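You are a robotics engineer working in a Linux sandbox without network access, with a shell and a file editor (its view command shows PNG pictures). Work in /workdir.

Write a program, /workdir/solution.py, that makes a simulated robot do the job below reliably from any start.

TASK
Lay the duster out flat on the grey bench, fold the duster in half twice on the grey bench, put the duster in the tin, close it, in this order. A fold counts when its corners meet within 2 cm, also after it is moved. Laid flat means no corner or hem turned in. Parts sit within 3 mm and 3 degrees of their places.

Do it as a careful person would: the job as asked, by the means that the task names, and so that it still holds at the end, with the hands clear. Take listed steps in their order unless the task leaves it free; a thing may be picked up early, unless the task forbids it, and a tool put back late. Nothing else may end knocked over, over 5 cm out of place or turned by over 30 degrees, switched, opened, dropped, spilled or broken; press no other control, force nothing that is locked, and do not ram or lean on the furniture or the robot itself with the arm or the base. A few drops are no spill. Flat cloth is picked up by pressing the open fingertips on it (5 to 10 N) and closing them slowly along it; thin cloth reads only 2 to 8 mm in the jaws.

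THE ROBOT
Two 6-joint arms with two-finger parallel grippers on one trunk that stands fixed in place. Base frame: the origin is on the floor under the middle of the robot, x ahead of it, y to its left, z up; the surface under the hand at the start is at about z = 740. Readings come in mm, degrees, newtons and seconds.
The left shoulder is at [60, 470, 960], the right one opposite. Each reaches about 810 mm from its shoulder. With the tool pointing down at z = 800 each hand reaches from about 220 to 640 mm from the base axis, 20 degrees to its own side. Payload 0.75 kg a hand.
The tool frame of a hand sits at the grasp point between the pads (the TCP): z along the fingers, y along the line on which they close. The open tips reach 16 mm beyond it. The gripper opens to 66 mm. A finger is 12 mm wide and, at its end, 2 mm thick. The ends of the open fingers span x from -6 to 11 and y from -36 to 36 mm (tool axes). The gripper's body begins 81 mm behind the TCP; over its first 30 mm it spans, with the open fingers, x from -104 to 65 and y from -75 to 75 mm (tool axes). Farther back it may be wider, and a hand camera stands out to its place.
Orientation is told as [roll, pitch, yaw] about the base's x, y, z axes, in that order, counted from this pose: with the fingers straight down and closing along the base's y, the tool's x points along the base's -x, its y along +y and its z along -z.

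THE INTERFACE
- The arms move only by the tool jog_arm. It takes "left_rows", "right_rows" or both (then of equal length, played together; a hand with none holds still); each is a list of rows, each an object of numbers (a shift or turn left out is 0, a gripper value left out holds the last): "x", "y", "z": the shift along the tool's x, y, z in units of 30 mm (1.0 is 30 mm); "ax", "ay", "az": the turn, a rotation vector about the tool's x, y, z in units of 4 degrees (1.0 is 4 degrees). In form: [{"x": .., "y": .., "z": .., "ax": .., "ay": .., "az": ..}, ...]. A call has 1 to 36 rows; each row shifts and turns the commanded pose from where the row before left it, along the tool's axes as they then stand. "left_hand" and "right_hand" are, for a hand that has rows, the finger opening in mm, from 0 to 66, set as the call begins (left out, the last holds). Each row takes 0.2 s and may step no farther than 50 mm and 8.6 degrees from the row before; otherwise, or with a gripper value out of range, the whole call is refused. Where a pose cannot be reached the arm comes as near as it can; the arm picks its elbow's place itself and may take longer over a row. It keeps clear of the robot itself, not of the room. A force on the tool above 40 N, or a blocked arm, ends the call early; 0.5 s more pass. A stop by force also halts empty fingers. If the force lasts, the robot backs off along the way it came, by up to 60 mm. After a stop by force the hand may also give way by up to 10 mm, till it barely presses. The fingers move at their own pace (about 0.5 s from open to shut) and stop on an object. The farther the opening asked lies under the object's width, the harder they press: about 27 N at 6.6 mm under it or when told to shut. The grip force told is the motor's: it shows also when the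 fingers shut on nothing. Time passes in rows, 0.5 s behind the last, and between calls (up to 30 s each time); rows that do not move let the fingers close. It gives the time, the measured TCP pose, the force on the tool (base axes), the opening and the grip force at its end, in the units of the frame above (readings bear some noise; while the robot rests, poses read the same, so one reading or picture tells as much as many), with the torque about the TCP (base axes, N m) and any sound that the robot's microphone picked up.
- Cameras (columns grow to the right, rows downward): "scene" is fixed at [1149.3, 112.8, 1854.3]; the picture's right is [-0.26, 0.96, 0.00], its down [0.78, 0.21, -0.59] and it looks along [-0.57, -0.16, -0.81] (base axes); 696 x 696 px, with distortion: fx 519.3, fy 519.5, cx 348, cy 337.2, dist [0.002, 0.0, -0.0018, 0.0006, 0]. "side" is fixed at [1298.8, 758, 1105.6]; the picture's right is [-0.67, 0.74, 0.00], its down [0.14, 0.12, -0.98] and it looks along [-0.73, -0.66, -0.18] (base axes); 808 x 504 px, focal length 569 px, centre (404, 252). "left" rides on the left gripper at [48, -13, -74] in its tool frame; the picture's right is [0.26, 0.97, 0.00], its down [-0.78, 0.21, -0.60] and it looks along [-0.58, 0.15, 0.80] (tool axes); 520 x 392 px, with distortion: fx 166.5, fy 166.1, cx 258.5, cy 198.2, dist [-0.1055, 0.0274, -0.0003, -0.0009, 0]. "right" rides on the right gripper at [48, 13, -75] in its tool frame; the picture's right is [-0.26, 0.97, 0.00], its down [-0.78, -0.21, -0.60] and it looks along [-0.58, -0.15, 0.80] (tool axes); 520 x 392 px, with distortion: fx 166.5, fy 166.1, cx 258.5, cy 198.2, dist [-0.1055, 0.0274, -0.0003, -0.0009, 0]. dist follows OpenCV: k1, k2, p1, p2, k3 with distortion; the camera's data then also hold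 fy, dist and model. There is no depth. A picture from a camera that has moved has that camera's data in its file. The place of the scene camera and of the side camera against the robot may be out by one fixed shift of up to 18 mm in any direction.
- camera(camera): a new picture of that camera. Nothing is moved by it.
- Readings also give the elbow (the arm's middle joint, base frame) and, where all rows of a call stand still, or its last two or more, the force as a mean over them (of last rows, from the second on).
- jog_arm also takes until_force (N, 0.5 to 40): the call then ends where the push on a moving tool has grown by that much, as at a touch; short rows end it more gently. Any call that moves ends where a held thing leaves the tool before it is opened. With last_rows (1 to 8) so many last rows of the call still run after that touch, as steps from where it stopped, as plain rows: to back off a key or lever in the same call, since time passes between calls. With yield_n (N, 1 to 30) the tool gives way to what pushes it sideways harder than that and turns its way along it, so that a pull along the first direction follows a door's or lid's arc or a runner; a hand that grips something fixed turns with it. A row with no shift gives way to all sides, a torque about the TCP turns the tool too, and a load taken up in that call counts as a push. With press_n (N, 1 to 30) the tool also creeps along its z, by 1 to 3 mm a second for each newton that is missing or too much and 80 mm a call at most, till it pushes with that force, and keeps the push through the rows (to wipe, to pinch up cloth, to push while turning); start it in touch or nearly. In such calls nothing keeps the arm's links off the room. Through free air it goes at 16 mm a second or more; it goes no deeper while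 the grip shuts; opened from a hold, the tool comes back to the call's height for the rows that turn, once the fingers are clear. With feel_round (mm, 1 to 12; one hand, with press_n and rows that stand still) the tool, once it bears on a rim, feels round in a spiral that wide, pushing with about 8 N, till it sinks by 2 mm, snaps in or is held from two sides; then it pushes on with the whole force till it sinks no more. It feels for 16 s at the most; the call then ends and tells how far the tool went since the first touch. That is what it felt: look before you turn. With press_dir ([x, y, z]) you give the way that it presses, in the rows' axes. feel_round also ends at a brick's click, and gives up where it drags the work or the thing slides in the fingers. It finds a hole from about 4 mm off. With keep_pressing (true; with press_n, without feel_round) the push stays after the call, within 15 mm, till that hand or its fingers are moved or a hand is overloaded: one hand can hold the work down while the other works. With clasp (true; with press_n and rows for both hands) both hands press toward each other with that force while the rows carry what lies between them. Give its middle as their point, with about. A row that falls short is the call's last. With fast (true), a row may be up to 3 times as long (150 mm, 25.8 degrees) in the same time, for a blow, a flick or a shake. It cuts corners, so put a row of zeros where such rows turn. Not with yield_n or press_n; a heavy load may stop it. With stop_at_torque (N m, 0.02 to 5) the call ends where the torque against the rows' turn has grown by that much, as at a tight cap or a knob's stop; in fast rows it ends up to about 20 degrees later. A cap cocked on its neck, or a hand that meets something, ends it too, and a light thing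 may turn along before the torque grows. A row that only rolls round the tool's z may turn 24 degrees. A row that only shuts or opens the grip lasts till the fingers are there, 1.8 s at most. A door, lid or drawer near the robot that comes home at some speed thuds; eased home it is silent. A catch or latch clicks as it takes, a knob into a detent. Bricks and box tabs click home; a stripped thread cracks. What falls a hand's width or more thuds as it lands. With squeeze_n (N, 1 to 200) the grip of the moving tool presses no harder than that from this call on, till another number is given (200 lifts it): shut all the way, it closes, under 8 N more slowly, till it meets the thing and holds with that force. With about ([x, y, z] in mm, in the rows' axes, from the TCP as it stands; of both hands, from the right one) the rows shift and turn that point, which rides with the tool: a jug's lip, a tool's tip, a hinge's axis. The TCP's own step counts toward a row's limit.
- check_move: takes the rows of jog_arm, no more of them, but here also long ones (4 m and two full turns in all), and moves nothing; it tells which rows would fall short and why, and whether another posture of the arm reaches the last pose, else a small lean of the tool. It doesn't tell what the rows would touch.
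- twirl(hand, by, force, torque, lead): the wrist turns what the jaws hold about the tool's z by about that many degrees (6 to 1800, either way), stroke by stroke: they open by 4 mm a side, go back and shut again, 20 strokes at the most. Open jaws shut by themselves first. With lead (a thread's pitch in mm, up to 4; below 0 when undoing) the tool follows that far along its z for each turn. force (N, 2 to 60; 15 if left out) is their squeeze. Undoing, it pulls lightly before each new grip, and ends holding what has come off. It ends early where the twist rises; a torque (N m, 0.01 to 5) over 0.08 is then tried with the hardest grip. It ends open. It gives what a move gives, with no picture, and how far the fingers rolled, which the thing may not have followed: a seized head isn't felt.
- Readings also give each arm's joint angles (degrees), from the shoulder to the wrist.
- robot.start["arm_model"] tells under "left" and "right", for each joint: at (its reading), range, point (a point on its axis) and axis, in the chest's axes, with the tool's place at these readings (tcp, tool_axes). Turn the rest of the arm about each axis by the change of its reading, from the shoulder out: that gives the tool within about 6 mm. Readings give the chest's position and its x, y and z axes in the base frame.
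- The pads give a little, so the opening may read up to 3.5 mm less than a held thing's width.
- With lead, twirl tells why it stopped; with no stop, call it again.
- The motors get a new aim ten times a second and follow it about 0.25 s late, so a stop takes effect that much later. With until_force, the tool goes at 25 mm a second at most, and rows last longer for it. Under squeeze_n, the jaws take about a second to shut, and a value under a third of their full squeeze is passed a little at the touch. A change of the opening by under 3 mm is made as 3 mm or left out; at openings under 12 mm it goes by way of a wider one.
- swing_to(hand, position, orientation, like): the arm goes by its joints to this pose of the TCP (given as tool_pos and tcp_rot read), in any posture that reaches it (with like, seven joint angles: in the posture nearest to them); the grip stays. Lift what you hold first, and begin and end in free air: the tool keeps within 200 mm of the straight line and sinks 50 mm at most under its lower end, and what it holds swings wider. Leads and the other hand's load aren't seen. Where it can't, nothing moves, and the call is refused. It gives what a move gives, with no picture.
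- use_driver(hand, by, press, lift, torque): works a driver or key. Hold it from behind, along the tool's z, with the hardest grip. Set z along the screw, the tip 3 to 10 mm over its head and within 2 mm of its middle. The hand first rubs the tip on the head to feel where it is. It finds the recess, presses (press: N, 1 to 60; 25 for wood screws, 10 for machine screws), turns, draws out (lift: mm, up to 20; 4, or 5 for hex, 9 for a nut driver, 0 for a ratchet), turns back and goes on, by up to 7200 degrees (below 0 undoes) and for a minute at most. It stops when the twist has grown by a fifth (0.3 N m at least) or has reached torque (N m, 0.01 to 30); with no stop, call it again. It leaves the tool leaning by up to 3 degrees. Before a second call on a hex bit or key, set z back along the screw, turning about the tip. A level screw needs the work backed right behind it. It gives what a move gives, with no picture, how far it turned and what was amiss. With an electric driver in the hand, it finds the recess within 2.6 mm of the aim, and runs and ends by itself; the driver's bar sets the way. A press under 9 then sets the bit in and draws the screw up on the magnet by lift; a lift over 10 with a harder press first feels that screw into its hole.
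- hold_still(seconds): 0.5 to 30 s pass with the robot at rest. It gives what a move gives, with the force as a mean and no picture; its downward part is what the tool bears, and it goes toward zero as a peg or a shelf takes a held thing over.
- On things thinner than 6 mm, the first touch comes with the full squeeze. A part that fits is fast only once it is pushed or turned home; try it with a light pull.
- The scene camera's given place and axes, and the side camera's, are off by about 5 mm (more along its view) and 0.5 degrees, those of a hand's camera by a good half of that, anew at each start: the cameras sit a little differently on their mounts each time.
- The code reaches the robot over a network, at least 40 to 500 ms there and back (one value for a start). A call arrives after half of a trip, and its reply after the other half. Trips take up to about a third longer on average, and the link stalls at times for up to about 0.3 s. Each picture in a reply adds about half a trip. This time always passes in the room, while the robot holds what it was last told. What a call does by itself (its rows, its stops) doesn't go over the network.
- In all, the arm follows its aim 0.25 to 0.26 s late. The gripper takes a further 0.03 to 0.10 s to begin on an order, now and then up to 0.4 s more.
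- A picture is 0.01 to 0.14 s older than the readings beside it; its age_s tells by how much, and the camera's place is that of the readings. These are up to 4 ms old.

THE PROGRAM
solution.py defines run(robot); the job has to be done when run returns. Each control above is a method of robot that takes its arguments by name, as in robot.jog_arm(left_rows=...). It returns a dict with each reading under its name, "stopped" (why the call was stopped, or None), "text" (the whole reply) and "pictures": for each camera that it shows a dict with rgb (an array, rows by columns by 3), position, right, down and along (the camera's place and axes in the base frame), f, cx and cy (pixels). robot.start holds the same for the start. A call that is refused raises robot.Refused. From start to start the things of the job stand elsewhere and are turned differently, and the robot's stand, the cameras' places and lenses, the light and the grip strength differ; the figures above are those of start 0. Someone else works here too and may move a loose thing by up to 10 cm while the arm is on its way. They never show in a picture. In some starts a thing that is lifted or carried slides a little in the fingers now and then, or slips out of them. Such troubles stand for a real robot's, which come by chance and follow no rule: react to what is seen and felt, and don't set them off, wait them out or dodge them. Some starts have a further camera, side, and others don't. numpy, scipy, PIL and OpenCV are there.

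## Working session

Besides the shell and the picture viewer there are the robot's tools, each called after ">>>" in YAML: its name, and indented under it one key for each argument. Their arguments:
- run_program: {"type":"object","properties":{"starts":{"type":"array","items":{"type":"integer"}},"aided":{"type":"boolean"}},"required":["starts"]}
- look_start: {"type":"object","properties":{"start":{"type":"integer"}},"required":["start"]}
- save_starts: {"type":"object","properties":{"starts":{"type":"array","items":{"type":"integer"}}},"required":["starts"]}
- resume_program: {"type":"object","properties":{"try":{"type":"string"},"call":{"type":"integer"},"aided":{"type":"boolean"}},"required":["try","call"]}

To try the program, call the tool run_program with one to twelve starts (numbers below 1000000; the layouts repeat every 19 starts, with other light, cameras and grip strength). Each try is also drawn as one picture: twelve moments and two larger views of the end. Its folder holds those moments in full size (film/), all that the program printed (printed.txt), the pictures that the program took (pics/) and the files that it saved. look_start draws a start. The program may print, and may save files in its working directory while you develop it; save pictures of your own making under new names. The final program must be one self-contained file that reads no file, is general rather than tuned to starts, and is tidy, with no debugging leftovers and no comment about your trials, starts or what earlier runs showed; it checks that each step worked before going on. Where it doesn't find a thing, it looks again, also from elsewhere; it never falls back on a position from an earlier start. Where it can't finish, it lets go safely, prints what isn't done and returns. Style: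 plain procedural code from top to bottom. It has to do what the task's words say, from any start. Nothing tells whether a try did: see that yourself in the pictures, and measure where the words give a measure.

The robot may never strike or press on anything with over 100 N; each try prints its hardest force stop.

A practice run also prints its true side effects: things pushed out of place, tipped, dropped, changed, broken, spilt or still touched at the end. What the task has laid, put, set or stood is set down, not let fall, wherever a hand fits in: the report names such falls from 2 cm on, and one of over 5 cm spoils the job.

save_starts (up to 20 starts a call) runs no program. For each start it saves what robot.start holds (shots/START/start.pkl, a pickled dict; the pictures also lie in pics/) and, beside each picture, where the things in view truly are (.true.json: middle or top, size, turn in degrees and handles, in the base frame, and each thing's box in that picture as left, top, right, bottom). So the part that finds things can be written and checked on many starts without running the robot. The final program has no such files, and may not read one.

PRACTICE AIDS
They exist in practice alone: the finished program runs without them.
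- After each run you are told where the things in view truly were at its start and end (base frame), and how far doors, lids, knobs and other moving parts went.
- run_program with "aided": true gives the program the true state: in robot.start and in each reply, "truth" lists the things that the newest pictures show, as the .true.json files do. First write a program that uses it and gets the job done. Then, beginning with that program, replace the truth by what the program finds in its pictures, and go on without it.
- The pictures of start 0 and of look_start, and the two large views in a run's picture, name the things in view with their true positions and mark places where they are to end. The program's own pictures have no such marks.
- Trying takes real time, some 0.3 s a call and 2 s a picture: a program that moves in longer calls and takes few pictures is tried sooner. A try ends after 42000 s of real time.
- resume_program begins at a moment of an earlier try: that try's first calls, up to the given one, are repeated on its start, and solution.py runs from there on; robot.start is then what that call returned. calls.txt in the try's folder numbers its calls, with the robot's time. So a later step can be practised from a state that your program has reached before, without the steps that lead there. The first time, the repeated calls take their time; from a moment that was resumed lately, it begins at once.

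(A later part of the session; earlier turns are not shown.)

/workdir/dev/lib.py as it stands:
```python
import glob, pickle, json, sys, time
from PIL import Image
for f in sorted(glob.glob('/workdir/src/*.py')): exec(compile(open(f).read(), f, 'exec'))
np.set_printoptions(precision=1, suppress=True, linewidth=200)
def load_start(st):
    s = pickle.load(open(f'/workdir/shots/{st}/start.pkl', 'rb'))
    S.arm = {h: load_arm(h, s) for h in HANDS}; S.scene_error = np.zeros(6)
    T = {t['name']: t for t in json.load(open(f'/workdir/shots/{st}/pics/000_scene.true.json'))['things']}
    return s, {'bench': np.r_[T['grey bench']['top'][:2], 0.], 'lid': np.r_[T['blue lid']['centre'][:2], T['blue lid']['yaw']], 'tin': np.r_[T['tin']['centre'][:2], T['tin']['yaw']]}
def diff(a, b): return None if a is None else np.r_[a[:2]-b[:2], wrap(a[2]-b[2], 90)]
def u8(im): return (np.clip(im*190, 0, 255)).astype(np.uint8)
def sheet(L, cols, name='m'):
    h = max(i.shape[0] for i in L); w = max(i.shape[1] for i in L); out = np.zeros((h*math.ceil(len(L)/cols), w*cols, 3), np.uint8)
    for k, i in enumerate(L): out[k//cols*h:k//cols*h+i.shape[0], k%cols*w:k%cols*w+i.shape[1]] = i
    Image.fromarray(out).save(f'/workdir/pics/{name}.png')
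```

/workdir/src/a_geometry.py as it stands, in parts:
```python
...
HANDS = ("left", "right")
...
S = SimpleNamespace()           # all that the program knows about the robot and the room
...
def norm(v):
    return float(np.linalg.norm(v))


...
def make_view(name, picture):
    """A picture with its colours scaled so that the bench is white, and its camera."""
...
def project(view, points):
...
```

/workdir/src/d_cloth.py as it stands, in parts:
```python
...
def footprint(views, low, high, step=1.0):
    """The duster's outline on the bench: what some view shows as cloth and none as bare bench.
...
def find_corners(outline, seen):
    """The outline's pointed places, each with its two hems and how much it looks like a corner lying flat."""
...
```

>>> run_program:
  starts: [1,3,5,6,7,12,13,16]
  aided: true

```text
start 1: the program ran to its end; ended at 258 s after 149 calls; force stops 0; side effects: none; picture: runs/005_start1/film.png
truly, at the start (base frame, mm): duster middle [345.0, 72.0, 756.0], its own corners [[364.0, 211.0, 741.0], [345.0, 92.0, 741.0], [376.0, -70.0, 741.0], [310.0, 93.0, 775.0]], 33% lying open; grey bench top [480.0, 60.0, 740.0], turned -90.0 degrees; box top [355.0, -218.0, 744.0], turned -82.0 degrees; tin middle [355.0, -218.0, 762.0], turned -82.0 degrees; blue lid middle [442.0, 387.0, 757.0], turned -81.0 degrees
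truly, at the end (base frame, mm): duster middle [363.0, 75.0, 749.0], its own corners [[418.0, 218.0, 741.0], [328.0, 68.0, 741.0], [408.0, -58.0, 741.0], [318.0, 73.0, 764.0]], 43% lying open; grey bench top [480.0, 60.0, 740.0], turned -90.0 degrees; box top [355.0, -218.0, 744.0], turned -82.0 degrees; tin middle [355.0, -218.0, 762.0], turned -82.0 degrees; blue lid middle [442.0, 387.0, 757.0], turned -81.0 degrees
[18 26s] {'scene': (0.9947643979057592, 191), 'left': (1.0, 607), 'right': (1.0, 397)} [-0.3 -3.4  0.6] [1.4 4.  0.5]
[30 47s] hem 36 8 7 l y-68 l0 m1.9 s[-2.2  1.5] e0.9/0.9 at[ 0.6 -0.1  2.4] roll0.1 F10 t4.4 d[ 0.6 -0.7  0.1] g(0.0, 16.1)>0.0,16.3 UP 1.0
[45 74s] edge 56 12 7 r y39 l0 m1.1 s[-4.   1.4] e1.0/1.0 at[ 1.6  1.6 -0.5] roll0.2 F12 t6.5 d[-5.7  9.4  0.3] g(1.9, 7.0)>1.6,21.1 UP 40.0
[59 101s] across 22 12 200 l y-105 l0 m1.1 s[-3.2  3.5] e0.6/0.6 at[ 3.2 -0.8  2.6] roll0.4 F12 t6.8 d[ 1.3 -2.7 -0.2] g(5.0, 2.4)>0.0,15.9 UP 1.0
[74 129s] hem 56 12 7 l y-68 l0 m1.5 s[-2.7  1.3] e1.4/1.4 at[ 1.8 -3.8  2.9] roll0.0 F13 t6.4 d[-0.6 -7.7 -0.1] g(2.2, 6.9)>1.8,21.4 UP 1.0
[88 156s] across 36 12 200 l y-119 l0 m1.2 s[-1.8  1.7] e1.4/1.4 at[ 0.2 -0.5  2.5] roll0.1 F13 t6.8 d[ 1.6 -1.3  0.1] g(2.3, 4.4)>1.8,4.1 UP 42.0
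[103 179s] edge 36 5 200 l y-24 l0 m0.8 s[ 1.  -2.2] e1.7/0.4 at[ 1.  -0.4  2.6] roll0.0 F7 t2.2 d[ 1.1 -1.5 -0. ] g(1.6, 21.2)>1.6,21.0 UP 33.0
[117 201s] along 22 8 200 r y35 l0 m-1.5 s[-7.6  2.9] e0.8/0.8 at[-0.1  1.9 -0.5] roll0.3 F9 t2.1 d[0.7 0.9 0.1] g(1.5, 20.9)>1.5,20.6 UP 8.0
[131 228s] across 56 8 200 l y-112 l0 m1.1 s[0. 0.] e1.3/1.3 at[ 0.6 -0.7  2.9] roll0.2 F9 t6.7 d[ 4.9 -0.7  0.2] g(2.5, 7.7)>2.2,7.0 UP 46.0
[145 250s] hem 22 8 200 l y-67 l0 m0.4 s[0. 0.] e1.0/1.0 at[ 0.8 -1.2  2.5] roll0.1 F9 t2.6 d[ 1.7 -1.4 -0.1] g(0.0, 16.6)>0.0,16.8 UP 1.0
wall 1235

start 3: the program ran to its end; ended at 215 s after 157 calls; force stops 0; side effects: none; picture: runs/005_start3/film.png
truly, at the start (base frame, mm): duster middle [409.0, 22.0, 753.0], its own corners [[375.0, 162.0, 746.0], [395.0, 51.0, 741.0], [488.0, -77.0, 741.0], [512.0, 35.0, 742.0]], 43% lying open; grey bench top [530.0, 60.0, 740.0], turned -90.0 degrees; box top [430.0, -221.0, 744.0], turned 4.0 degrees; tin middle [430.0, -221.0, 762.0], turned 4.0 degrees; blue lid middle [444.0, 279.0, 757.0], turned 154.0 degrees
truly, at the end (base frame, mm): duster middle [408.0, 21.0, 748.0], its own corners [[338.0, 155.0, 741.0], [393.0, 51.0, 741.0], [491.0, -93.0, 741.0], [539.0, 34.0, 741.0]], 54% lying open; grey bench top [530.0, 60.0, 740.0], turned -90.0 degrees; box top [430.0, -221.0, 744.0], turned 4.0 degrees; tin middle [430.0, -221.0, 762.0], turned 4.0 degrees; blue lid middle [444.0, 279.0, 757.0], turned 154.0 degrees
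[18 23s] {'scene': (0.9956521739130435, 230), 'left': (1.0, 736), 'right': (0.9959839357429718, 498)} [-3.7 -4.4 -1.2] [-12.8   1.2  -0.9]
[30 42s] hem 22 5 7 l y-17 l20 m2.7 s[ 8.  -4.1] e0.7/0.7 at[ 1.1 -1.   3.9] roll-0.1 F6 t3.1 d[ 1.1 -1.3  0. ] g(0.0, 25.2)>0.0,26.1 UP 2.0
[47 64s] across 56 8 200 r y33 l20 m2.0 s[-1.   2.5] e1.8/2.7 at[5.7 5.6 0.1] roll0.4 F5 t3.4 d[4.  1.2 0.3] g(1.8, 24.3)>1.8,23.9 UP 5.0
[61 84s] hem 56 5 200 l y-54 l0 m1.1 s[ 4.4 -2.6] e1.2/1.2 at[-0.5  0.2  1.7] roll-0.2 F7 t3.0 d[ 1.1 -1.7  2.8] g(3.6, 33.0)>1.6,33.0 UP 3.0
[78 109s] edge 56 5 7 r y83 l0 m0.7 s[-1.5 -1.7] e2.1/0.9 at[ 0.2  0.5 -1.2] roll-0.4 F7 t5.4 d[-2.5  3.9 -0.3] g(1.8, 13.2)>1.6,13.3 UP 1.0
[95 130s] hem 36 8 200 l y-40 l0 m-0.2 s[-1.8  0.2] e1.7/0.5 at[ 2.2 -2.5  1.8] roll-0.2 F10 t2.6 d[ 1.9 -0.5  0.2] g(0.0, 23.6)>0.0,23.9 UP 11.0
[109 149s] across 22 8 200 l y-69 l0 m1.0 s[12.5 -3.3] e1.0/1.0 at[ 2.7 -2.1  1.7] roll0.0 F9 t2.4 d[ 1.9 -1.8 -0.1] g(0.0, 25.7)>0.0,25.7 UP 1.0
[125 169s] along 36 5 200 l y13 l0 m1.5 s[1.  2.6] e1.9/1.3 at[ 3.3 -2.7  1.7] roll-0.5 F7 t2.4 d[ 0.5 -0.8 -0.1] g(0.0, 25.4)>0.0,25.6 UP 1.0
[139 189s] edge 22 5 200 l y14 l0 m-0.1 s[-0.6  1.6] e0.8/0.8 at[-0.   0.1  1.6] roll-0.1 F8 t2.8 d[0.2 0.5 0.1] g(0.0, 23.0)>0.0,22.8 UP 1.0
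[153 208s] along 22 12 200 l y15 l0 m0.1 s[-1.4 -0.8] e1.1/1.1 at[0.  0.2 1.5] roll0.1 F13 t2.4 d[ 1.4 -0.4  0.2] g(0.0, 25.8)>0.0,25.2 UP 1.0
wall 976

start 5: the program ran to its end; ended at 271 s after 161 calls; force stops 0; side effects: none; picture: runs/005_start5/film.png
truly, at the start (base frame, mm): duster middle [448.0, 43.0, 756.0], its own corners [[451.0, 182.0, 741.0], [457.0, 78.0, 741.0], [494.0, -96.0, 741.0], [403.0, 54.0, 765.0]], 31% lying open; grey bench top [580.0, 60.0, 740.0], turned -90.0 degrees; box top [511.0, -316.0, 744.0], turned 20.0 degrees; tin middle [511.0, -316.0, 762.0], turned 20.0 degrees; blue lid middle [586.0, 414.0, 757.0], turned 135.0 degrees
truly, at the end (base frame, mm): duster middle [458.0, 27.0, 749.0], its own corners [[477.0, 173.0, 741.0], [462.0, 59.0, 741.0], [492.0, -105.0, 741.0], [403.0, 20.0, 745.0]], 36% lying open; grey bench top [580.0, 60.0, 740.0], turned -90.0 degrees; box top [511.0, -316.0, 744.0], turned 20.0 degrees; tin middle [511.0, -316.0, 762.0], turned 20.0 degrees; blue lid middle [586.0, 414.0, 757.0], turned 135.0 degrees
[18 26s] {'scene': (0.9902439024390244, 205), 'left': (1.0, 577), 'right': (0.9977728285077951, 449)} [ 2.5 -7.8 -1.2] [-6.8  0.1 -0.9]
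[31 49s] across 36 5 7 r y-39 l0 m2.3 s[ 4.3 -0.5] e1.6/1.5 at[ 0.2 -0.7  0.2] roll0.2 F6 t4.0 d[ 1.8  1.2 -0. ] g(8.6, 6.7)>2.0,20.5 UP 35.0
[48 74s] along 22 12 200 l y-23 l0 m2.2 s[4.6 1.9] e1.8/1.3 at[ 4.3 -2.3 -0.7] roll-0.2 F12 t2.5 d[-0.3 -1.5  0.1] g(0.0, 17.7)>0.0,18.0 UP 1.0
[62 100s] hem 22 8 200 l y-55 l0 m-0.0 s[3.  2.4] e0.6/0.6 at[ 0.6 -1.9 -0.7] roll0.4 F8 t6.8 d[-0.8 -4.1  0.1] g(1.6, 2.3)>0.4,0.1 UP 1.0
[76 127s] hem 56 5 200 l y-62 l0 m0.5 s[5.2 6.8] e1.0/1.0 at[ 2.  -1.1 -0.5] roll-0.4 F6 t6.7 d[ 3.4 -0.1 -0.1] g(1.9, 11.5)>1.9,12.2 UP 16.0
[91 151s] edge 22 12 7 l y-17 l0 m0.9 s[4.3 1.6] e1.2/1.2 at[ 5.8 -1.9 -0.7] roll-0.1 F11 t3.4 d[ 1.4 -4.   0.1] g(0.0, 16.5)>0.0,16.3 UP 1.0
[109 182s] across 56 8 7 l y-109 l0 m0.1 s[5.8 0.6] e2.5/1.1 at[ 2.9 -0.4 -0.5] roll0.7 F8 t5.8 d[ 2.1 -1.6 -0.3] g(2.1, 6.2)>2.1,6.0 UP 27.0
[126 206s] edge 36 5 200 l y-25 l0 m-0.0 s[5.2 3.6] e3.3/2.3 at[ 2.5 -2.5 -0.6] roll-0.4 F6 t2.2 d[-0.6 -3.3  0.1] g(0.0, 17.9)>0.0,18.0 UP 1.0
[141 234s] across 22 5 7 l y-100 l0 m0.3 s[7.8 1.3] e1.2/1.2 at[ 2.4 -0.1 -0.5] roll0.7 F7 t6.7 d[-0.2  0.7 -0. ] g(0.4, 2.2)>0.0,0.0 UP 1.0
[157 263s] along 56 5 200 r y39 l0 m-0.5 s[0. 0.] e2.4/1.1 at[5.8 4.4 0.1] roll0.2 F5 t6.7 d[-0.6  4.   0.2] g(2.8, 5.6)>2.6,5.3 UP 14.0
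wall 1288

start 6: the program ran to its end; ended at 239 s after 158 calls; force stops 0; side effects: none; picture: runs/005_start6/film.png
truly, at the start (base frame, mm): duster middle [318.0, -52.0, 757.0], its own corners [[219.0, 23.0, 763.0], [317.0, -34.0, 741.0], [417.0, -150.0, 741.0], [406.0, -26.0, 741.0]], 33% lying open; grey bench top [530.0, -40.0, 740.0], turned -90.0 degrees; box top [470.0, -388.0, 744.0], turned -26.0 degrees; tin middle [470.0, -388.0, 762.0], turned -26.0 degrees; blue lid middle [432.0, 176.0, 757.0], turned -83.0 degrees
truly, at the end (base frame, mm): duster middle [381.0, -68.0, 748.0], its own corners [[257.0, 16.0, 741.0], [362.0, -59.0, 741.0], [509.0, -117.0, 741.0], [412.0, -31.0, 740.0]], 44% lying open; grey bench top [530.0, -40.0, 740.0], turned -90.0 degrees; box top [470.0, -388.0, 744.0], turned -26.0 degrees; tin middle [470.0, -388.0, 762.0], turned -26.0 degrees; blue lid middle [432.0, 176.0, 757.0], turned -83.0 degrees
[18 24s] {'scene': (0.9834254143646409, 181), 'left': (0.9902912621359223, 618), 'right': (0.9902597402597403, 616)} [ 4.1 -8.2 -1.5] [-9.3 -4.7 -1.1]
[31 46s] hem 56 5 7 r y85 l0 m2.3 s[-3.7 -0.9] e2.0/1.2 at[ 2.2  2.7 -1.5] roll-0.3 F6 t5.5 d[-0.7  4.7 -0.3] g(2.2, 17.5)>2.2,17.4 UP 5.0
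[49 71s] along 36 8 7 r y77 l0 m0.8 s[-0.5 -4.6] e2.3/2.5 at[ 1.3  0.8 -1.2] roll-0.3 F8 t4.3 d[-0.1  4.2  0.3] g(2.5, 10.9)>1.8,8.2 UP 47.0
[63 91s] hem 22 8 200 r y41 l0 m0.5 s[1.6 0.6] e1.0/1.0 at[ 3.4  4.1 -1. ] roll0.2 F8 t2.2 d[ 0.8  1.6 -0. ] g(0.0, 25.4)>0.0,25.4 UP 2.0
[77 115s] across 36 5 200 l y-62 l0 m1.8 s[-1.7  2.8] e0.6/0.6 at[ 2.3 -3.1  1.6] roll0.1 F6 t6.6 d[ 0.5 -1.4  0.2] g(2.5, 3.2)>1.5,32.9 UP 37.0
[92 141s] across 22 8 7 r y-5 l0 m0.3 s[2.1 2. ] e0.7/0.7 at[ 3.5  3.2 -1.1] roll1.0 F8 t6.6 d[2.1 2.7 0.1] g(0.0, 2.7)>0.0,0.2 UP 1.0
[107 165s] edge 56 5 7 r y89 l0 m0.3 s[ 1.7 -2. ] e1.2/1.2 at[ 2.3  3.5 -0.9] roll-0.1 F7 t5.5 d[ 1.5  1.7 -0.1] g(3.4, 5.0)>1.5,32.6 UP 38.0
[123 188s] edge 36 5 200 r y99 l0 m1.1 s[ 0.7 -0.4] e3.9/1.0 at[ 2.5  1.8 -0.8] roll-0.3 F6 t2.4 d[ 1.3  0.4 -0.3] g(0.0, 23.8)>0.0,23.3 UP 1.0
[138 209s] hem 36 5 200 r y55 l0 m1.2 s[ 0.4 -0.1] e2.1/0.5 at[-0.6  1.1 -1.1] roll0.3 F7 t3.0 d[-0.4  1.6 -0. ] g(1.5, 33.5)>1.5,32.9 UP 26.0
[154 231s] edge 22 12 200 r y102 l0 m0.6 s[ 0.6 -2.8] e3.1/1.3 at[ 1.6  1.2 -1.5] roll-0.2 F11 t2.0 d[ 0.5  1.6 -0. ] g(0.0, 25.9)>0.0,25.8 UP 1.0
wall 1170

start 7: the program ran to its end; ended at 251 s after 154 calls; force stops 0; side effects: none; picture: runs/005_start7/film.png
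truly, at the start (base frame, mm): duster middle [361.0, -36.0, 752.0], its own corners [[300.0, 99.0, 741.0], [356.0, -4.0, 741.0], [433.0, -153.0, 741.0], [464.0, -67.0, 741.0]], 42% lying open; grey bench top [480.0, 10.0, 740.0], turned -90.0 degrees; box top [400.0, -286.0, 744.0], turned 97.0 degrees; tin middle [400.0, -286.0, 762.0], turned 97.0 degrees; blue lid middle [297.0, 244.0, 757.0], turned 171.0 degrees
truly, at the end (base frame, mm): duster middle [371.0, -29.0, 748.0], its own corners [[326.0, 89.0, 741.0], [356.0, -4.0, 741.0], [432.0, -155.0, 741.0], [503.0, -29.0, 741.0]], 56% lying open; grey bench top [480.0, 10.0, 740.0], turned -90.0 degrees; box top [400.0, -286.0, 744.0], turned 97.0 degrees; tin middle [400.0, -286.0, 762.0], turned 97.0 degrees; blue lid middle [297.0, 244.0, 757.0], turned 171.0 degrees
[18 25s] {'scene': (1.0, 153), 'left': (0.9884297520661157, 605), 'right': (0.9957173447537473, 467)} [-0.6 -2.7  0. ] [-1.3  2.  -0.4]
[29 44s] along 22 8 200 r y86 l0 m1.9 s[-4.2  1.3] e0.5/0.5 at[-1.1  0.3 -1.1] roll0.3 F8 t2.5 d[ 1.2  1.3 -0. ] g(1.5, 23.9)>1.5,23.6 UP 8.0
[44 68s] edge 36 5 7 l y11 l0 m1.9 s[-2.2 -0.5] e1.0/1.0 at[ 1.5 -2.2 -0.1] roll-0.2 F7 t4.3 d[ 3.3 -3.9  0.1] g(0.0, 4.9)>0.0,5.4 UP 1.0
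[60 96s] along 56 8 200 r y89 l0 m1.1 s[-3.9  1.4] e1.7/0.7 at[ 1.5  1.7 -1. ] roll-0.3 F9 t6.8 d[0.7 1.9 0. ] g(2.2, 6.7)>2.2,6.6 UP 12.0
[74 117s] edge 22 12 200 r y88 l10 m1.1 s[-5.3  1.1] e1.4/1.4 at[ 1.9  2.9 -0.1] roll-0.8 F11 t2.1 d[-1.8  2.6 -0.2] g(0.0, 19.0)>0.0,18.6 UP 1.0
[92 147s] across 56 5 7 r y2 l0 m1.3 s[-2.7  2.1] e2.0/4.5 at[-0.1  4.3 -0.7] roll0.8 F6 t6.7 d[ 1.3 -0.9 -0.5] g(0.0, 0.8)>0.0,1.4 UP 5.0
[106 168s] across 22 5 200 l y-80 l0 m0.5 s[-1.9  1.9] e0.5/0.5 at[ 1.6 -0.7  0.3] roll0.2 F6 t2.5 d[ 0.6 -1.3 -0.1] g(0.0, 18.3)>0.0,18.4 UP 1.0
[121 192s] hem 22 8 7 l y-31 l0 m1.9 s[-2.5 -0.5] e0.9/0.9 at[ 0.9 -2.  -0.1] roll-0.1 F9 t3.3 d[ 1.7 -2.6  0.3] g(0.0, 16.0)>0.0,15.4 UP 1.0
[136 218s] hem 36 5 200 l y-31 l0 m1.8 s[-3.1 -0.3] e1.7/1.4 at[-0.1 -0.1  0.1] roll-0.2 F8 t6.7 d[0.2 0.9 0. ] g(0.7, 1.7)>0.4,0.1 UP 1.0
[150 244s] along 36 5 200 l y16 l0 m0.8 s[-1.2 -1.8] e0.8/0.8 at[-0.6  2.   0. ] roll0.2 F8 t6.7 d[ 1.1 -1.3 -0. ] g(0.0, 5.1)>0.0,4.7 UP 1.0
wall 1114

start 12: the program ran to its end; ended at 252 s after 158 calls; force stops 0; side effects: none; picture: runs/005_start12/film.png
truly, at the start (base frame, mm): duster middle [359.0, -128.0, 753.0], its own corners [[325.0, 12.0, 746.0], [345.0, -99.0, 741.0], [438.0, -227.0, 741.0], [462.0, -115.0, 742.0]], 43% lying open; grey bench top [480.0, -90.0, 740.0], turned -90.0 degrees; box top [406.0, -460.0, 744.0], turned -22.0 degrees; tin middle [406.0, -460.0, 762.0], turned -22.0 degrees; blue lid middle [486.0, 170.0, 757.0], turned 112.0 degrees
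truly, at the end (base frame, mm): duster middle [354.0, -110.0, 748.0], its own corners [[268.0, 20.0, 741.0], [341.0, -92.0, 741.0], [435.0, -227.0, 741.0], [483.0, -69.0, 741.0]], 59% lying open; grey bench top [480.0, -90.0, 740.0], turned -90.0 degrees; box top [406.0, -460.0, 744.0], turned -22.0 degrees; tin middle [406.0, -460.0, 762.0], turned -22.0 degrees; blue lid middle [486.0, 170.0, 757.0], turned 112.0 degrees
[18 24s] {'scene': (0.9896373056994818, 193), 'left': (0.9924385633270322, 529), 'right': (0.9933774834437086, 453)} [ -0.8 -10.7  -0.1] [ 2.9 -3.5  0.2]
[31 46s] along 56 5 200 r y119 l0 m2.3 s[6.8 1.8] e2.0/0.6 at[0.4 0.6 1.5] roll-0.3 F8 t3.5 d[ 0.6 -0.2  0. ] g(2.2, 26.8)>2.2,27.1 UP 17.0
[46 72s] hem 56 5 7 r y39 l0 m1.8 s[5.5 0.7] e1.1/1.1 at[2.  1.6 1.2] roll-0.3 F6 t5.5 d[2.7 2.  0.1] g(2.2, 6.8)>2.2,6.5 UP 3.0
[60 93s] across 22 8 200 r y-7 l0 m-0.0 s[0.9 1.8] e1.4/1.4 at[0.5 0.3 2.1] roll0.0 F9 t2.5 d[ 1.1  0.7 -0.1] g(0.0, 20.7)>0.0,20.9 UP 1.0
[74 113s] edge 22 5 200 r y75 l0 m-0.1 s[ 3.5 -0.7] e0.8/0.8 at[ 0.4 -1.2  2.1] roll-0.2 F7 t2.1 d[ 0.8  0.8 -0.1] g(0.0, 21.4)>0.0,21.3 UP 1.0
[92 141s] across 56 12 7 r y11 l0 m-0.7 s[0.7 3.1] e2.2/1.6 at[3.2 2.1 1.8] roll0.5 F12 t6.1 d[ 5.1 -1.7 -0.2] g(0.0, 4.3)>0.0,0.1 UP 1.0
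[108 168s] along 22 12 200 r y21 l0 m-0.8 s[2.7 2.1] e1.8/1.3 at[1.7 3.2 0.9] roll0.7 F12 t6.7 d[ 1.6 -1.2 -0.2] g(1.9, 3.3)>0.9,0.1 UP 1.0
[122 193s] hem 36 5 200 r y67 l0 m2.1 s[5.5 1.6] e1.2/1.2 at[0.5 0.  1.1] roll0.2 F7 t6.7 d[ 3.5 -1.7 -0.2] g(0.0, 13.9)>0.0,14.5 UP 1.0
[136 218s] along 36 5 200 r y29 l0 m1.2 s[2.8 3.1] e1.5/1.5 at[-1.6 -0.5  0.8] roll-0.2 F7 t6.7 d[ 0.1  0.9 -0.1] g(0.0, 9.4)>0.0,9.3 UP 1.0
[154 245s] across 36 8 7 l y-60 l0 m0.7 s[-7.5  4.5] e3.0/2.2 at[ 2.4 -3.5  1.6] roll-0.3 F7 t4.0 d[ 4.1 -2.  -0.1] g(2.2, 9.0)>1.9,26.8 UP 31.0
wall 1187

start 13: the program ran to its end; ended at 243 s after 167 calls; force stops 0; side effects: none; picture: runs/005_start13/film.png
truly, at the start (base frame, mm): duster middle [273.0, -1.0, 755.0], its own corners [[196.0, 92.0, 754.0], [280.0, 30.0, 741.0], [334.0, -120.0, 741.0], [377.0, 8.0, 741.0]], 39% lying open; grey bench top [480.0, 10.0, 740.0], turned -90.0 degrees; box top [281.0, -322.0, 744.0], turned -177.0 degrees; tin middle [281.0, -322.0, 762.0], turned -177.0 degrees; blue lid middle [282.0, 264.0, 757.0], turned -85.0 degrees
truly, at the end (base frame, mm): duster middle [289.0, -33.0, 748.0], its own corners [[216.0, 105.0, 741.0], [293.0, 16.0, 741.0], [329.0, -177.0, 741.0], [405.0, -18.0, 741.0]], 55% lying open; grey bench top [480.0, 10.0, 740.0], turned -90.0 degrees; box top [281.0, -322.0, 744.0], turned -177.0 degrees; tin middle [281.0, -322.0, 762.0], turned -177.0 degrees; blue lid middle [282.0, 264.0, 757.0], turned -85.0 degrees
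[18 24s] {'scene': (1.0, 148), 'left': (0.9573070607553367, 609), 'right': (1.0, 449)} [-6.8 -4.2 -0.8] [-8.9  0.  -0.2]
[32 48s] hem 22 12 200 r y66 l0 m2.5 s[-1.   0.3] e2.2/1.3 at[ 3.7  8.7 -0.6] roll-0.1 F9 t6.6 d[-0.6  2.3  0. ] g(4.0, 3.6)>0.0,21.5 UP 1.0
[49 76s] across 56 5 200 r y24 l0 m2.5 s[-1.1  1.9] e2.7/0.9 at[1.1 3.1 0. ] roll0.7 F6 t6.6 d[ 1.8  0.5 -0.3] g(0.0, 8.8)>0.0,8.5 UP 1.0
[65 101s] along 56 5 7 l y-64 l0 m1.3 s[-1.  -2.5] e2.8/1.2 at[-0.1 -1.1  1.3] roll0.1 F7 t5.2 d[ 0.7 -0.9 -0.1] g(9.6, 6.7)>2.5,8.9 UP 12.0
[82 124s] edge 56 12 200 r y69 l0 m0.8 s[-0.4 -2.3] e1.9/1.7 at[ 3.6  7.2 -0.1] roll0.0 F11 t2.4 d[-1.2  2.5  0.2] g(1.9, 27.0)>1.9,26.4 UP 34.0
[96 148s] hem 56 5 200 r y1 l0 m0.8 s[5.5 1.3] e1.1/1.1 at[-1.4  0.8  0.1] roll0.3 F8 t6.6 d[-1.3  1.2  0. ] g(1.9, 3.7)>1.9,4.8 UP 31.0
[113 169s] edge 22 8 200 l y19 l0 m2.0 s[-3.9 -0.6] e2.1/2.4 at[ 2.4 -2.5  3.2] roll-0.6 F3 t1.5 d[ 0.8 -0.3 -0.9] g(0.0, 19.1)>0.0,19.2 UP 1.0
[128 188s] across 22 5 200 l y-71 l0 m2.2 s[-5.2  0.5] e15.4/1.5 at[-0.2 -0.2  4.4] roll-0.0 F7 t2.1 d[-0.  -0.1 -0.1] g(0.0, 20.9)>0.0,21.7 UP 1.0
[146 213s] hem 36 8 7 l y-26 l0 m2.1 s[-5.  -0.3] e26.9/26.4 at[-1.1 -0.3 35.2] roll-0.1 F1 t3.6 d[ -0.4  -0.5 -18.5] g(0.3, 0.1)>0.3,0.0 UP 1.0
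[163 235s] along 36 12 200 r y19 l0 m2.1 s[-6.  4.] e1.7/1.2 at[0.4 3.3 2.5] roll1.0 F3 t1.2 d[ 0.4 -0.2 -0.6] g(0.0, 21.6)>0.0,21.5 UP 1.0
wall 987

start 16: the program ran to its end; ended at 243 s after 159 calls; force stops 0; side effects: none; picture: runs/005_start16/film.png
truly, at the start (base frame, mm): duster middle [359.0, -78.0, 753.0], its own corners [[325.0, 62.0, 746.0], [345.0, -49.0, 741.0], [438.0, -177.0, 741.0], [462.0, -65.0, 741.0]], 43% lying open; grey bench top [480.0, -40.0, 740.0], turned -90.0 degrees; box top [391.0, -371.0, 744.0], turned 133.0 degrees; tin middle [391.0, -371.0, 762.0], turned 133.0 degrees; blue lid middle [297.0, 186.0, 757.0], turned -141.0 degrees
truly, at the end (base frame, mm): duster middle [375.0, -68.0, 748.0], its own corners [[291.0, 56.0, 741.0], [341.0, -58.0, 741.0], [431.0, -183.0, 741.0], [511.0, -28.0, 744.0]], 63% lying open; grey bench top [480.0, -40.0, 740.0], turned -90.0 degrees; box top [391.0, -371.0, 744.0], turned 133.0 degrees; tin middle [391.0, -371.0, 762.0], turned 133.0 degrees; blue lid middle [297.0, 186.0, 757.0], turned -141.0 degrees
[18 22s] {'scene': (0.9942857142857143, 175), 'left': (0.985, 600), 'right': (1.0, 488)} [ 0.6 -3.4 -0.3] [6.2 4.4 0.4]
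[30 43s] along 36 8 7 r y120 l0 m2.3 s[3.9 7.5] e0.9/0.9 at[ 2.7  1.8 -0.5] roll-0.4 F8 t4.2 d[1.  0.9 0.2] g(2.2, 7.0)>2.0,22.3 UP 11.0
[44 68s] edge 56 8 200 l y-3 l0 m1.0 s[-0.2 -0.6] e0.8/0.8 at[ 0.9 -1.5  2.8] roll-0.4 F9 t6.5 d[ 0.2 -1.4 -0.1] g(2.7, 4.0)>2.0,1.9 UP 44.0
[59 93s] across 36 5 7 r y27 l0 m1.0 s[-3.4  1.1] e1.4/1.4 at[-0.5 -0.5 -0.3] roll0.3 F7 t6.5 d[ 2.8 -2.  -0.1] g(0.0, 2.3)>0.0,1.7 UP 1.0
[73 118s] across 56 5 200 l y-64 l0 m-1.1 s[0. 0.] e0.9/0.9 at[ 0.7 -1.1  3.1] roll0.0 F7 t6.6 d[-0.3 -1.5  0.2] g(4.6, 4.0)>2.2,22.0 UP 34.0
[90 144s] hem 22 8 200 r y44 l0 m-0.6 s[4.3 8.1] e2.5/1.5 at[ 2.2  1.3 -1.6] roll0.4 F7 t6.6 d[0.6 0.3 0.1] g(1.7, 21.7)>1.5,22.1 UP 5.0
[105 165s] along 22 8 7 r y69 l0 m-2.5 s[4.8 2.7] e1.2/1.2 at[1.9 0.5 0.9] roll-0.4 F11 t2.2 d[-1.7  0.8 -0.1] g(16.0, 5.6)>1.7,22.1 UP 1.0
[121 187s] edge 22 8 7 r y78 l0 m-1.2 s[6.3 0.8] e2.2/1.3 at[3.9 1.7 0.3] roll-0.6 F9 t3.0 d[ 0.5  2.9 -0.1] g(0.0, 5.6)>0.0,5.6 UP 1.0
[138 213s] hem 56 5 200 r y36 l0 m-0.1 s[0.3 0.7] e2.0/2.4 at[-0.5  0.   0.3] roll0.3 F7 t6.6 d[-0.9  2.5  0.2] g(2.7, 5.7)>2.5,5.6 UP 20.0
[155 236s] edge 36 8 200 l y-60 l30 m-1.1 s[-1.8 -7.2] e2.8/1.5 at[ 1.  -5.2  5.8] roll-0.4 F8 t2.0 d[-0.7 -1.9  0.3] g(1.8, 22.1)>1.8,21.9 UP 25.0
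wall 1259
```

```bash
cd /workdir; cat >> dev/lib.py <<'E'
def load_run(d):
    d = f'/workdir/runs/{d}'; log = pickle.load(open(d + '/log.pkl', 'rb'))
    files = sorted(f for f in glob.glob(d + '/pics/*.png') if not f.split('/')[-1].startswith('000_')); k = 0
    for e in log:
        if e[0] == 'call':
            for c, p in e[4]['pictures'].items():
                p['file'] = files[k] if k < len(files) else None; k += 1
    return log
def pic(e):
    c, p = next(iter(e[4]['pictures'].items())); return c, dict(p, rgb=np.array(Image.open(p['file']).convert('RGB')))
def view_of(e): return make_view(*pic(e))
def use(m): vars(S).update(m[3])
def label(im, t, y=14):
    im = np.ascontiguousarray(im); cv2.putText(im, t, (3, y), 0, 0.45, (255, 0, 0), 1); return im
E
cat > dev/t10.py <<'E'
exec(open('dev/lib.py').read())
log=load_run('005_start12'); n=0
for e in log:
    if e[0]=='call' and e[2]=='jog_arm' and any(e[3].get(h+'_hand')==0 for h in HANDS):
        t=e[4]['text'].split('\n'); print(e[1],{k:v for k,v in e[3].items() if 'rows' not in k and k!='press_dir'},[x for x in t if not any(k in x for k in('tool_pos','tcp_rot','force','moment','joint','elbow','chest','finger_gap'))], [k for k in e[4] if k not in log[0][4]])
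L=[]
for st in (1,12,16,7):
    log=load_run(f'005_start{st}'); lines=[l for l in open(f'runs/005_start{st}/printed.txt') if 'UP' in l]; k=0
    for i,e in enumerate(log):
        if e[0]=='mark' and e[2]=='lift':
            w=lines[k].split(); k+=1
            L.append(label(label(cv2.resize(pic(log[i-1])[1]['rgb'][50:230,160:360],None,fx=1,fy=1),' '.join(w[2:6])),lines[k-1].split('>')[1].strip(),170))
sheet(L,9)
E
python3 dev/t10.py
```

```text
29 {'press_n': 5, 'squeeze_n': 200, 'right_hand': 0.0} ['time: 44.4'] ['left_mean force', 'right_mean force']
43 {'press_n': 5, 'squeeze_n': 7, 'right_hand': 0.0} ['time: 69.4'] ['left_mean force', 'right_mean force']
44 {'squeeze_n': 200, 'right_hand': 0.0} ['time: 70.7'] ['left_mean force', 'right_mean force']
58 {'press_n': 8, 'squeeze_n': 200, 'right_hand': 0.0} ['time: 91.0'] ['left_mean force', 'right_mean force']
72 {'press_n': 5, 'squeeze_n': 200, 'right_hand': 0.0} ['time: 111.0'] ['left_mean force', 'right_mean force']
89 {'press_n': 12, 'squeeze_n': 7, 'right_hand': 0.0} ['time: 138.0'] ['left_mean force', 'right_mean force']
90 {'squeeze_n': 200, 'right_hand': 0.0} ['time: 139.3'] ['left_mean force', 'right_mean force']
106 {'press_n': 12, 'squeeze_n': 200, 'right_hand': 0.0} ['time: 166.1'] ['left_mean force', 'right_mean force']
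120 {'press_n': 5, 'squeeze_n': 200, 'right_hand': 0.0} ['time: 191.4'] ['left_mean force', 'right_mean force']
134 {'press_n': 5, 'squeeze_n': 200, 'right_hand': 0.0} ['time: 216.6'] ['left_mean force', 'right_mean force']
151 {'press_n': 8, 'squeeze_n': 7, 'left_hand': 0.0} ['time: 241.7'] ['left_mean force', 'right_mean force']
152 {'squeeze_n': 200, 'left_hand': 0.0} ['time: 243.0'] ['left_mean force', 'right_mean force']
```

View /workdir/pics/m.png

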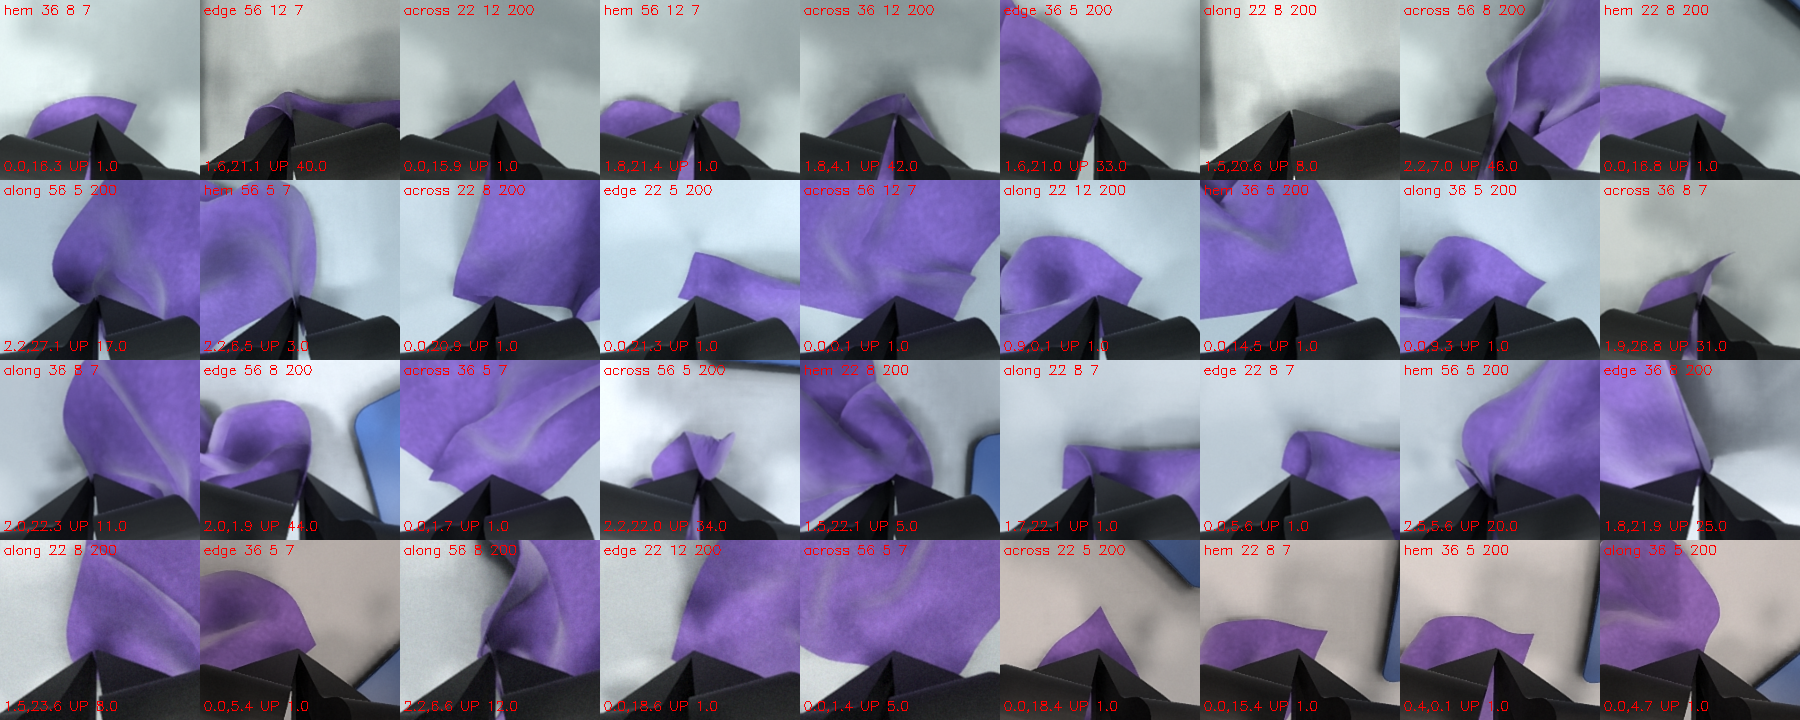

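```bash
cd /workdir; cat > dev/t11.py <<'E'
exec(open('dev/lib.py').read())
L=[]
for st in (0,13):
    s,T=load_start(st)
    for c in ('scene','side'):
        v=make_view(c,s['pictures'][c]); im=s['pictures'][c]['rgb'].copy()
        for z in (830,775):
            P=np.array([[170,560,z],[170,-560,z],[-140,-560,z],[-140,560,z]],float)
            cv2.polylines(im,[project(v,P).astype(np.int32)],True,(255,0,0))
        L.append(im[:504])
sheet(L,2)
log=load_run('005_start13')
for e in log:
    if e[0]=='call' and e[2]=='jog_arm':
        t=[x for x in e[4]['text'].split('\n') if not any(k in x for k in('tool_pos','tcp_rot','_force','mean force','moment','joint','elbow','chest','finger_gap','time'))]
        if t or e[4]['stopped']: print(e[1],t,e[4]['stopped'],e[4]['left_tool_pos'],e[4]['left_tcp_rot'])
E
python3 dev/t11.py
```

```text
31 ['stopped in row 5 (right hand): the held thing left the tool; the commanded pose is now the measured one'] stopped in row 5 (right hand): the held thing left the tool; the commanded pose is now the measured one [304.0, 328.5, 1015.5] [-1.7, -1.2, -32.5]
110 ["left hand out of reach, approached as far as the arm can: row 2 (row 2: the arm would meet the robot's body; short by 0.0 mm and 0.0 degrees)"] None [223.6, 94.0, 761.3] [-1.9, 0.5, 17.0]
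111 ["left hand out of reach, approached as far as the arm can: row 2 (row 2: the arm would meet the robot's body; short by 0.0 mm and 0.0 degrees)"] None [224.4, 93.8, 760.4] [-2.0, 0.5, 17.5]
121 ["left hand out of reach, approached as far as the arm can: row 3 (row 3: the arm would meet the robot's body; short by 31.0 mm and 0.0 degrees)"] None [226.5, 76.2, 824.2] [-0.7, -1.2, -74.0]
122 ["left hand out of reach, approached as far as the arm can: row 4 (row 4: the arm would meet the robot's body; short by 14.0 mm and 0.0 degrees)"] None [222.2, 75.3, 782.3] [-0.7, -1.4, -73.4]
125 ["left hand out of reach, approached as far as the arm can: row 1 (row 1: the arm would meet the robot's body; short by 0.0 mm and 0.0 degrees)"] None [223.5, 76.7, 762.6] [-0.8, -1.3, -73.4]
136 ["left hand out of reach, approached as far as the arm can: row 3 (row 3: the arm would meet the robot's body; short by 15.0 mm and 0.0 degrees)"] None [217.9, 72.8, 808.5] [-1.7, -0.3, -28.4]
137 ["left hand out of reach, approached as far as the arm can: row 2 (row 2: the arm would meet the robot's body; short by 13.0 mm and 0.0 degrees)"] None [217.0, 72.5, 793.9] [-1.6, -0.3, -28.4]
138 ["left hand out of reach, approached as far as the arm can: row 1 (row 1: the arm would meet the robot's body; short by 28.0 mm and 0.0 degrees)"] None [216.8, 72.6, 793.7] [-1.6, -0.3, -28.4]
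139 ["left hand out of reach, approached as far as the arm can: row 1 (row 1: the arm would meet the robot's body; short by 27.0 mm and 0.0 degrees)"] None [216.7, 72.6, 793.6] [-1.6, -0.2, -28.4]
140 ["left hand out of reach, approached as far as the arm can: row 1 (row 1: the arm would meet the robot's body; short by 28.0 mm and 0.0 degrees)"] None [216.6, 72.7, 793.4] [-1.6, -0.2, -28.4]
141 ["left hand out of reach, approached as far as the arm can: row 5 (row 5: the arm would meet the robot's body; short by 3.0 mm and 0.0 degrees)"] None [216.3, 72.8, 793.3] [-1.6, -0.2, -28.5]
142 ["left hand out of reach, approached as far as the arm can: row 1 (row 1: the arm would meet the robot's body; short by 0.0 mm and 0.0 degrees)"] None [216.2, 72.8, 793.2] [-1.6, -0.2, -28.5]
147 ["left hand out of reach, approached as far as the arm can: row 4 (row 4: the arm would meet the robot's body; short by 9.0 mm and 0.0 degrees)"] None [215.0, 74.3, 783.3] [-1.8, -0.5, -28.3]
160 ["right hand out of reach, approached as far as the arm can: row 2 (row 2: the arm would meet the robot's body; short by 0.0 mm and 0.0 degrees)"] None [301.2, 326.5, 1016.1] [-1.5, -1.7, -33.1]
161 ["right hand out of reach, approached as far as the arm can: row 2 (row 2: the arm would meet the robot's body; short by 0.0 mm and 0.0 degrees)"] None [301.2, 326.5, 1016.3] [-1.5, -1.7, -33.1]
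```

View /workdir/pics/m.png

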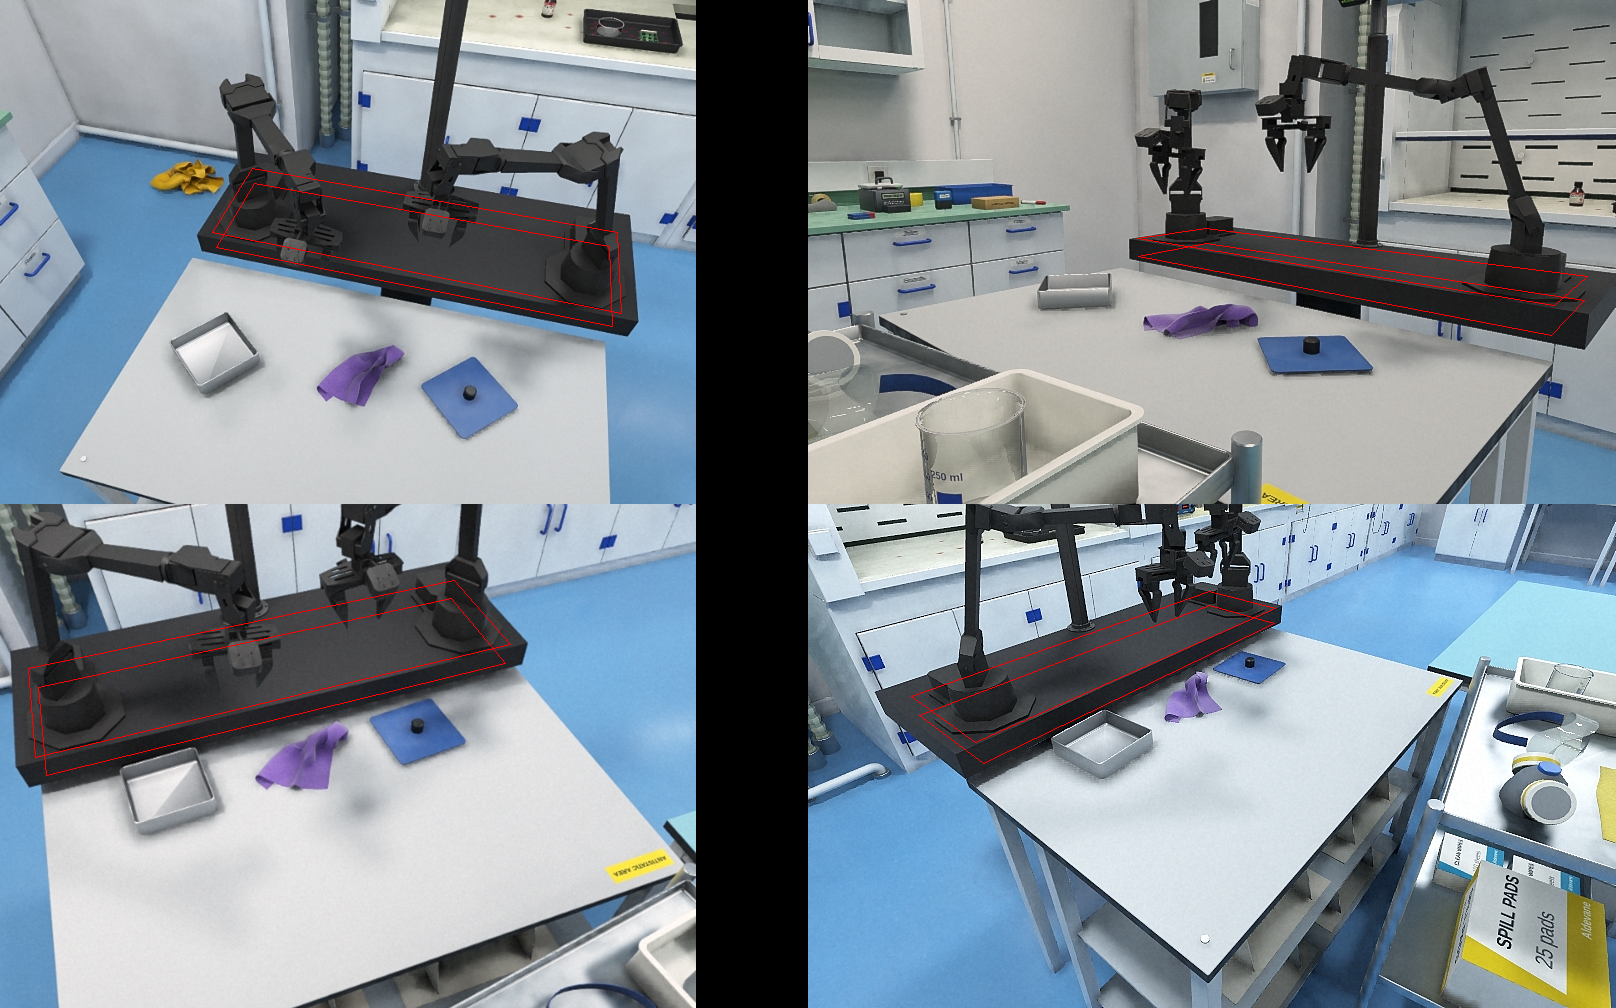

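```bash
cd /workdir; cat > dev/t12.py <<'E'
exec(open('dev/lib.py').read())
for st in (1,3,5,6,7,12,13,16):
    log=load_run(f'005_start{st}'); m=[e for e in log if e[0]=='mark'][0]; use(m); R={'scene':[],'left':[],'right':[]}
    for i,e in enumerate(log):
        if e[0]=='call' and e[2]=='camera' and e[1]>m[1] and log[i+1][0]!='mark':
            T={t['name']:t for t in e[4]['truth']}
            if 'duster' not in T: continue
            C=np.array(T['duster']['own_corners']); v=view_of(e); c=C[:,:2].mean(0)
            o,s=footprint([v],c-200,c+200)
            for k in find_corners(o,s):
                d=np.linalg.norm(C[:,:2]-k.place,axis=1); j=d.argmin()
                if d[j]<18 and C[j,2]<742 and k.merit>0.8: R[v.name].append(k.place-C[j,:2])
    T=m[4]
    print(st,*[f'{n} {len(r)} {np.median(r,0)} ±{np.std(r,0)}' for n,r in R.items() if r],'| lid',S.things['lid'][:2]-T['blue lid']['centre'][:2],'tin',S.things['tin'][:2]-T['tin']['centre'][:2],'bench',S.things['bench']-np.r_[T['grey bench']['top'][:2],0],'sc',S.scene_error)
E
python3 dev/t12.py
```

```text
1 scene 7 [ 0.5 -2.4] ±[1.5 2.8] left 4 [-1.3 -0.5] ±[1.3 1.3] right 1 [-3.1  4.4] ±[0. 0.] | lid [-0.3 -3.4] tin [1.4 4. ] bench [3.1 1.3 0.2] sc [-0.5 16.7 -2.5  0.   0.3  0.1]
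3 scene 2 [-10.9  -3.5] ±[5.8 5.2] left 1 [-3.5 -6.6] ±[0. 0.] | lid [-3.7 -4.4] tin [-12.8   1.2] bench [-10.6  -1.   -0.9] sc [-27.2 -22.    5.2   0.1  -1.   -0.9]
5 scene 4 [-5.2 -7.1] ±[2.8 4.6] left 3 [ 2.4 -5.5] ±[1.7 1.8] right 1 [-5.3  2.1] ±[0. 0.] | lid [ 2.5 -7.8] tin [-6.8  0.1] bench [-5.2 -4.1 -0.6] sc [-27.4 -16.8   6.6   0.2  -0.6  -1. ]
6 scene 6 [-7.  -6.8] ±[4.9 2.2] left 1 [ 3.6 -0.5] ±[0. 0.] right 9 [-7.3 -6.7] ±[3.6 1.9] | lid [ 4.1 -8.2] tin [-9.3 -4.7] bench [-3.8 -9.5 -1.3] sc [  9.3 -23.3  -4.5  -0.7   0.1  -1.1]
7 scene 9 [ 0.5 -3.4] ±[2.5 1.8] left 5 [-1.9 -4.3] ±[2.5 2.7] right 2 [-6.7  3.4] ±[0.2 2.8] | lid [-0.6 -2.7] tin [-1.3  2. ] bench [-0.4  0.8 -0.3] sc [ -5.7  -4.1 -10.7   0.6   0.2  -0.7]
12 scene 3 [ 2.3 -9.8] ±[1.5 0.3] left 1 [ -4.  -10.7] ±[0. 0.] right 4 [ 5.9 -8.1] ±[1.1 1. ] | lid [ -0.8 -10.7] tin [ 2.9 -3.5] bench [ 2.7 -7.   0. ] sc [-0.7 -6.9  0.4  0.6  0.   0.4]
13 scene 8 [-5.9 -4.1] ±[4.1 2. ] left 4 [-7.8 -5.1] ±[1.2 0.6] right 4 [-11.7  -1. ] ±[1.9 1. ] | lid [-6.8 -4.2] tin [-8.9  0. ] bench [-5.4 -2.9 -0.3] sc [-14.4   0.7  -9.4  -0.3   0.4  -0.3]
16 scene 3 [2.7 3. ] ±[1.2 3.2] left 2 [-1.1 -4.9] ±[2.6 1.2] right 6 [2.3 1.3] ±[2.9 1.9] | lid [ 0.6 -3.4] tin [6.2 4.4] bench [9.3 3.3 0.2] sc [-6.2 -9.7 -0.8 -0.2  0.4 -0. ]
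```

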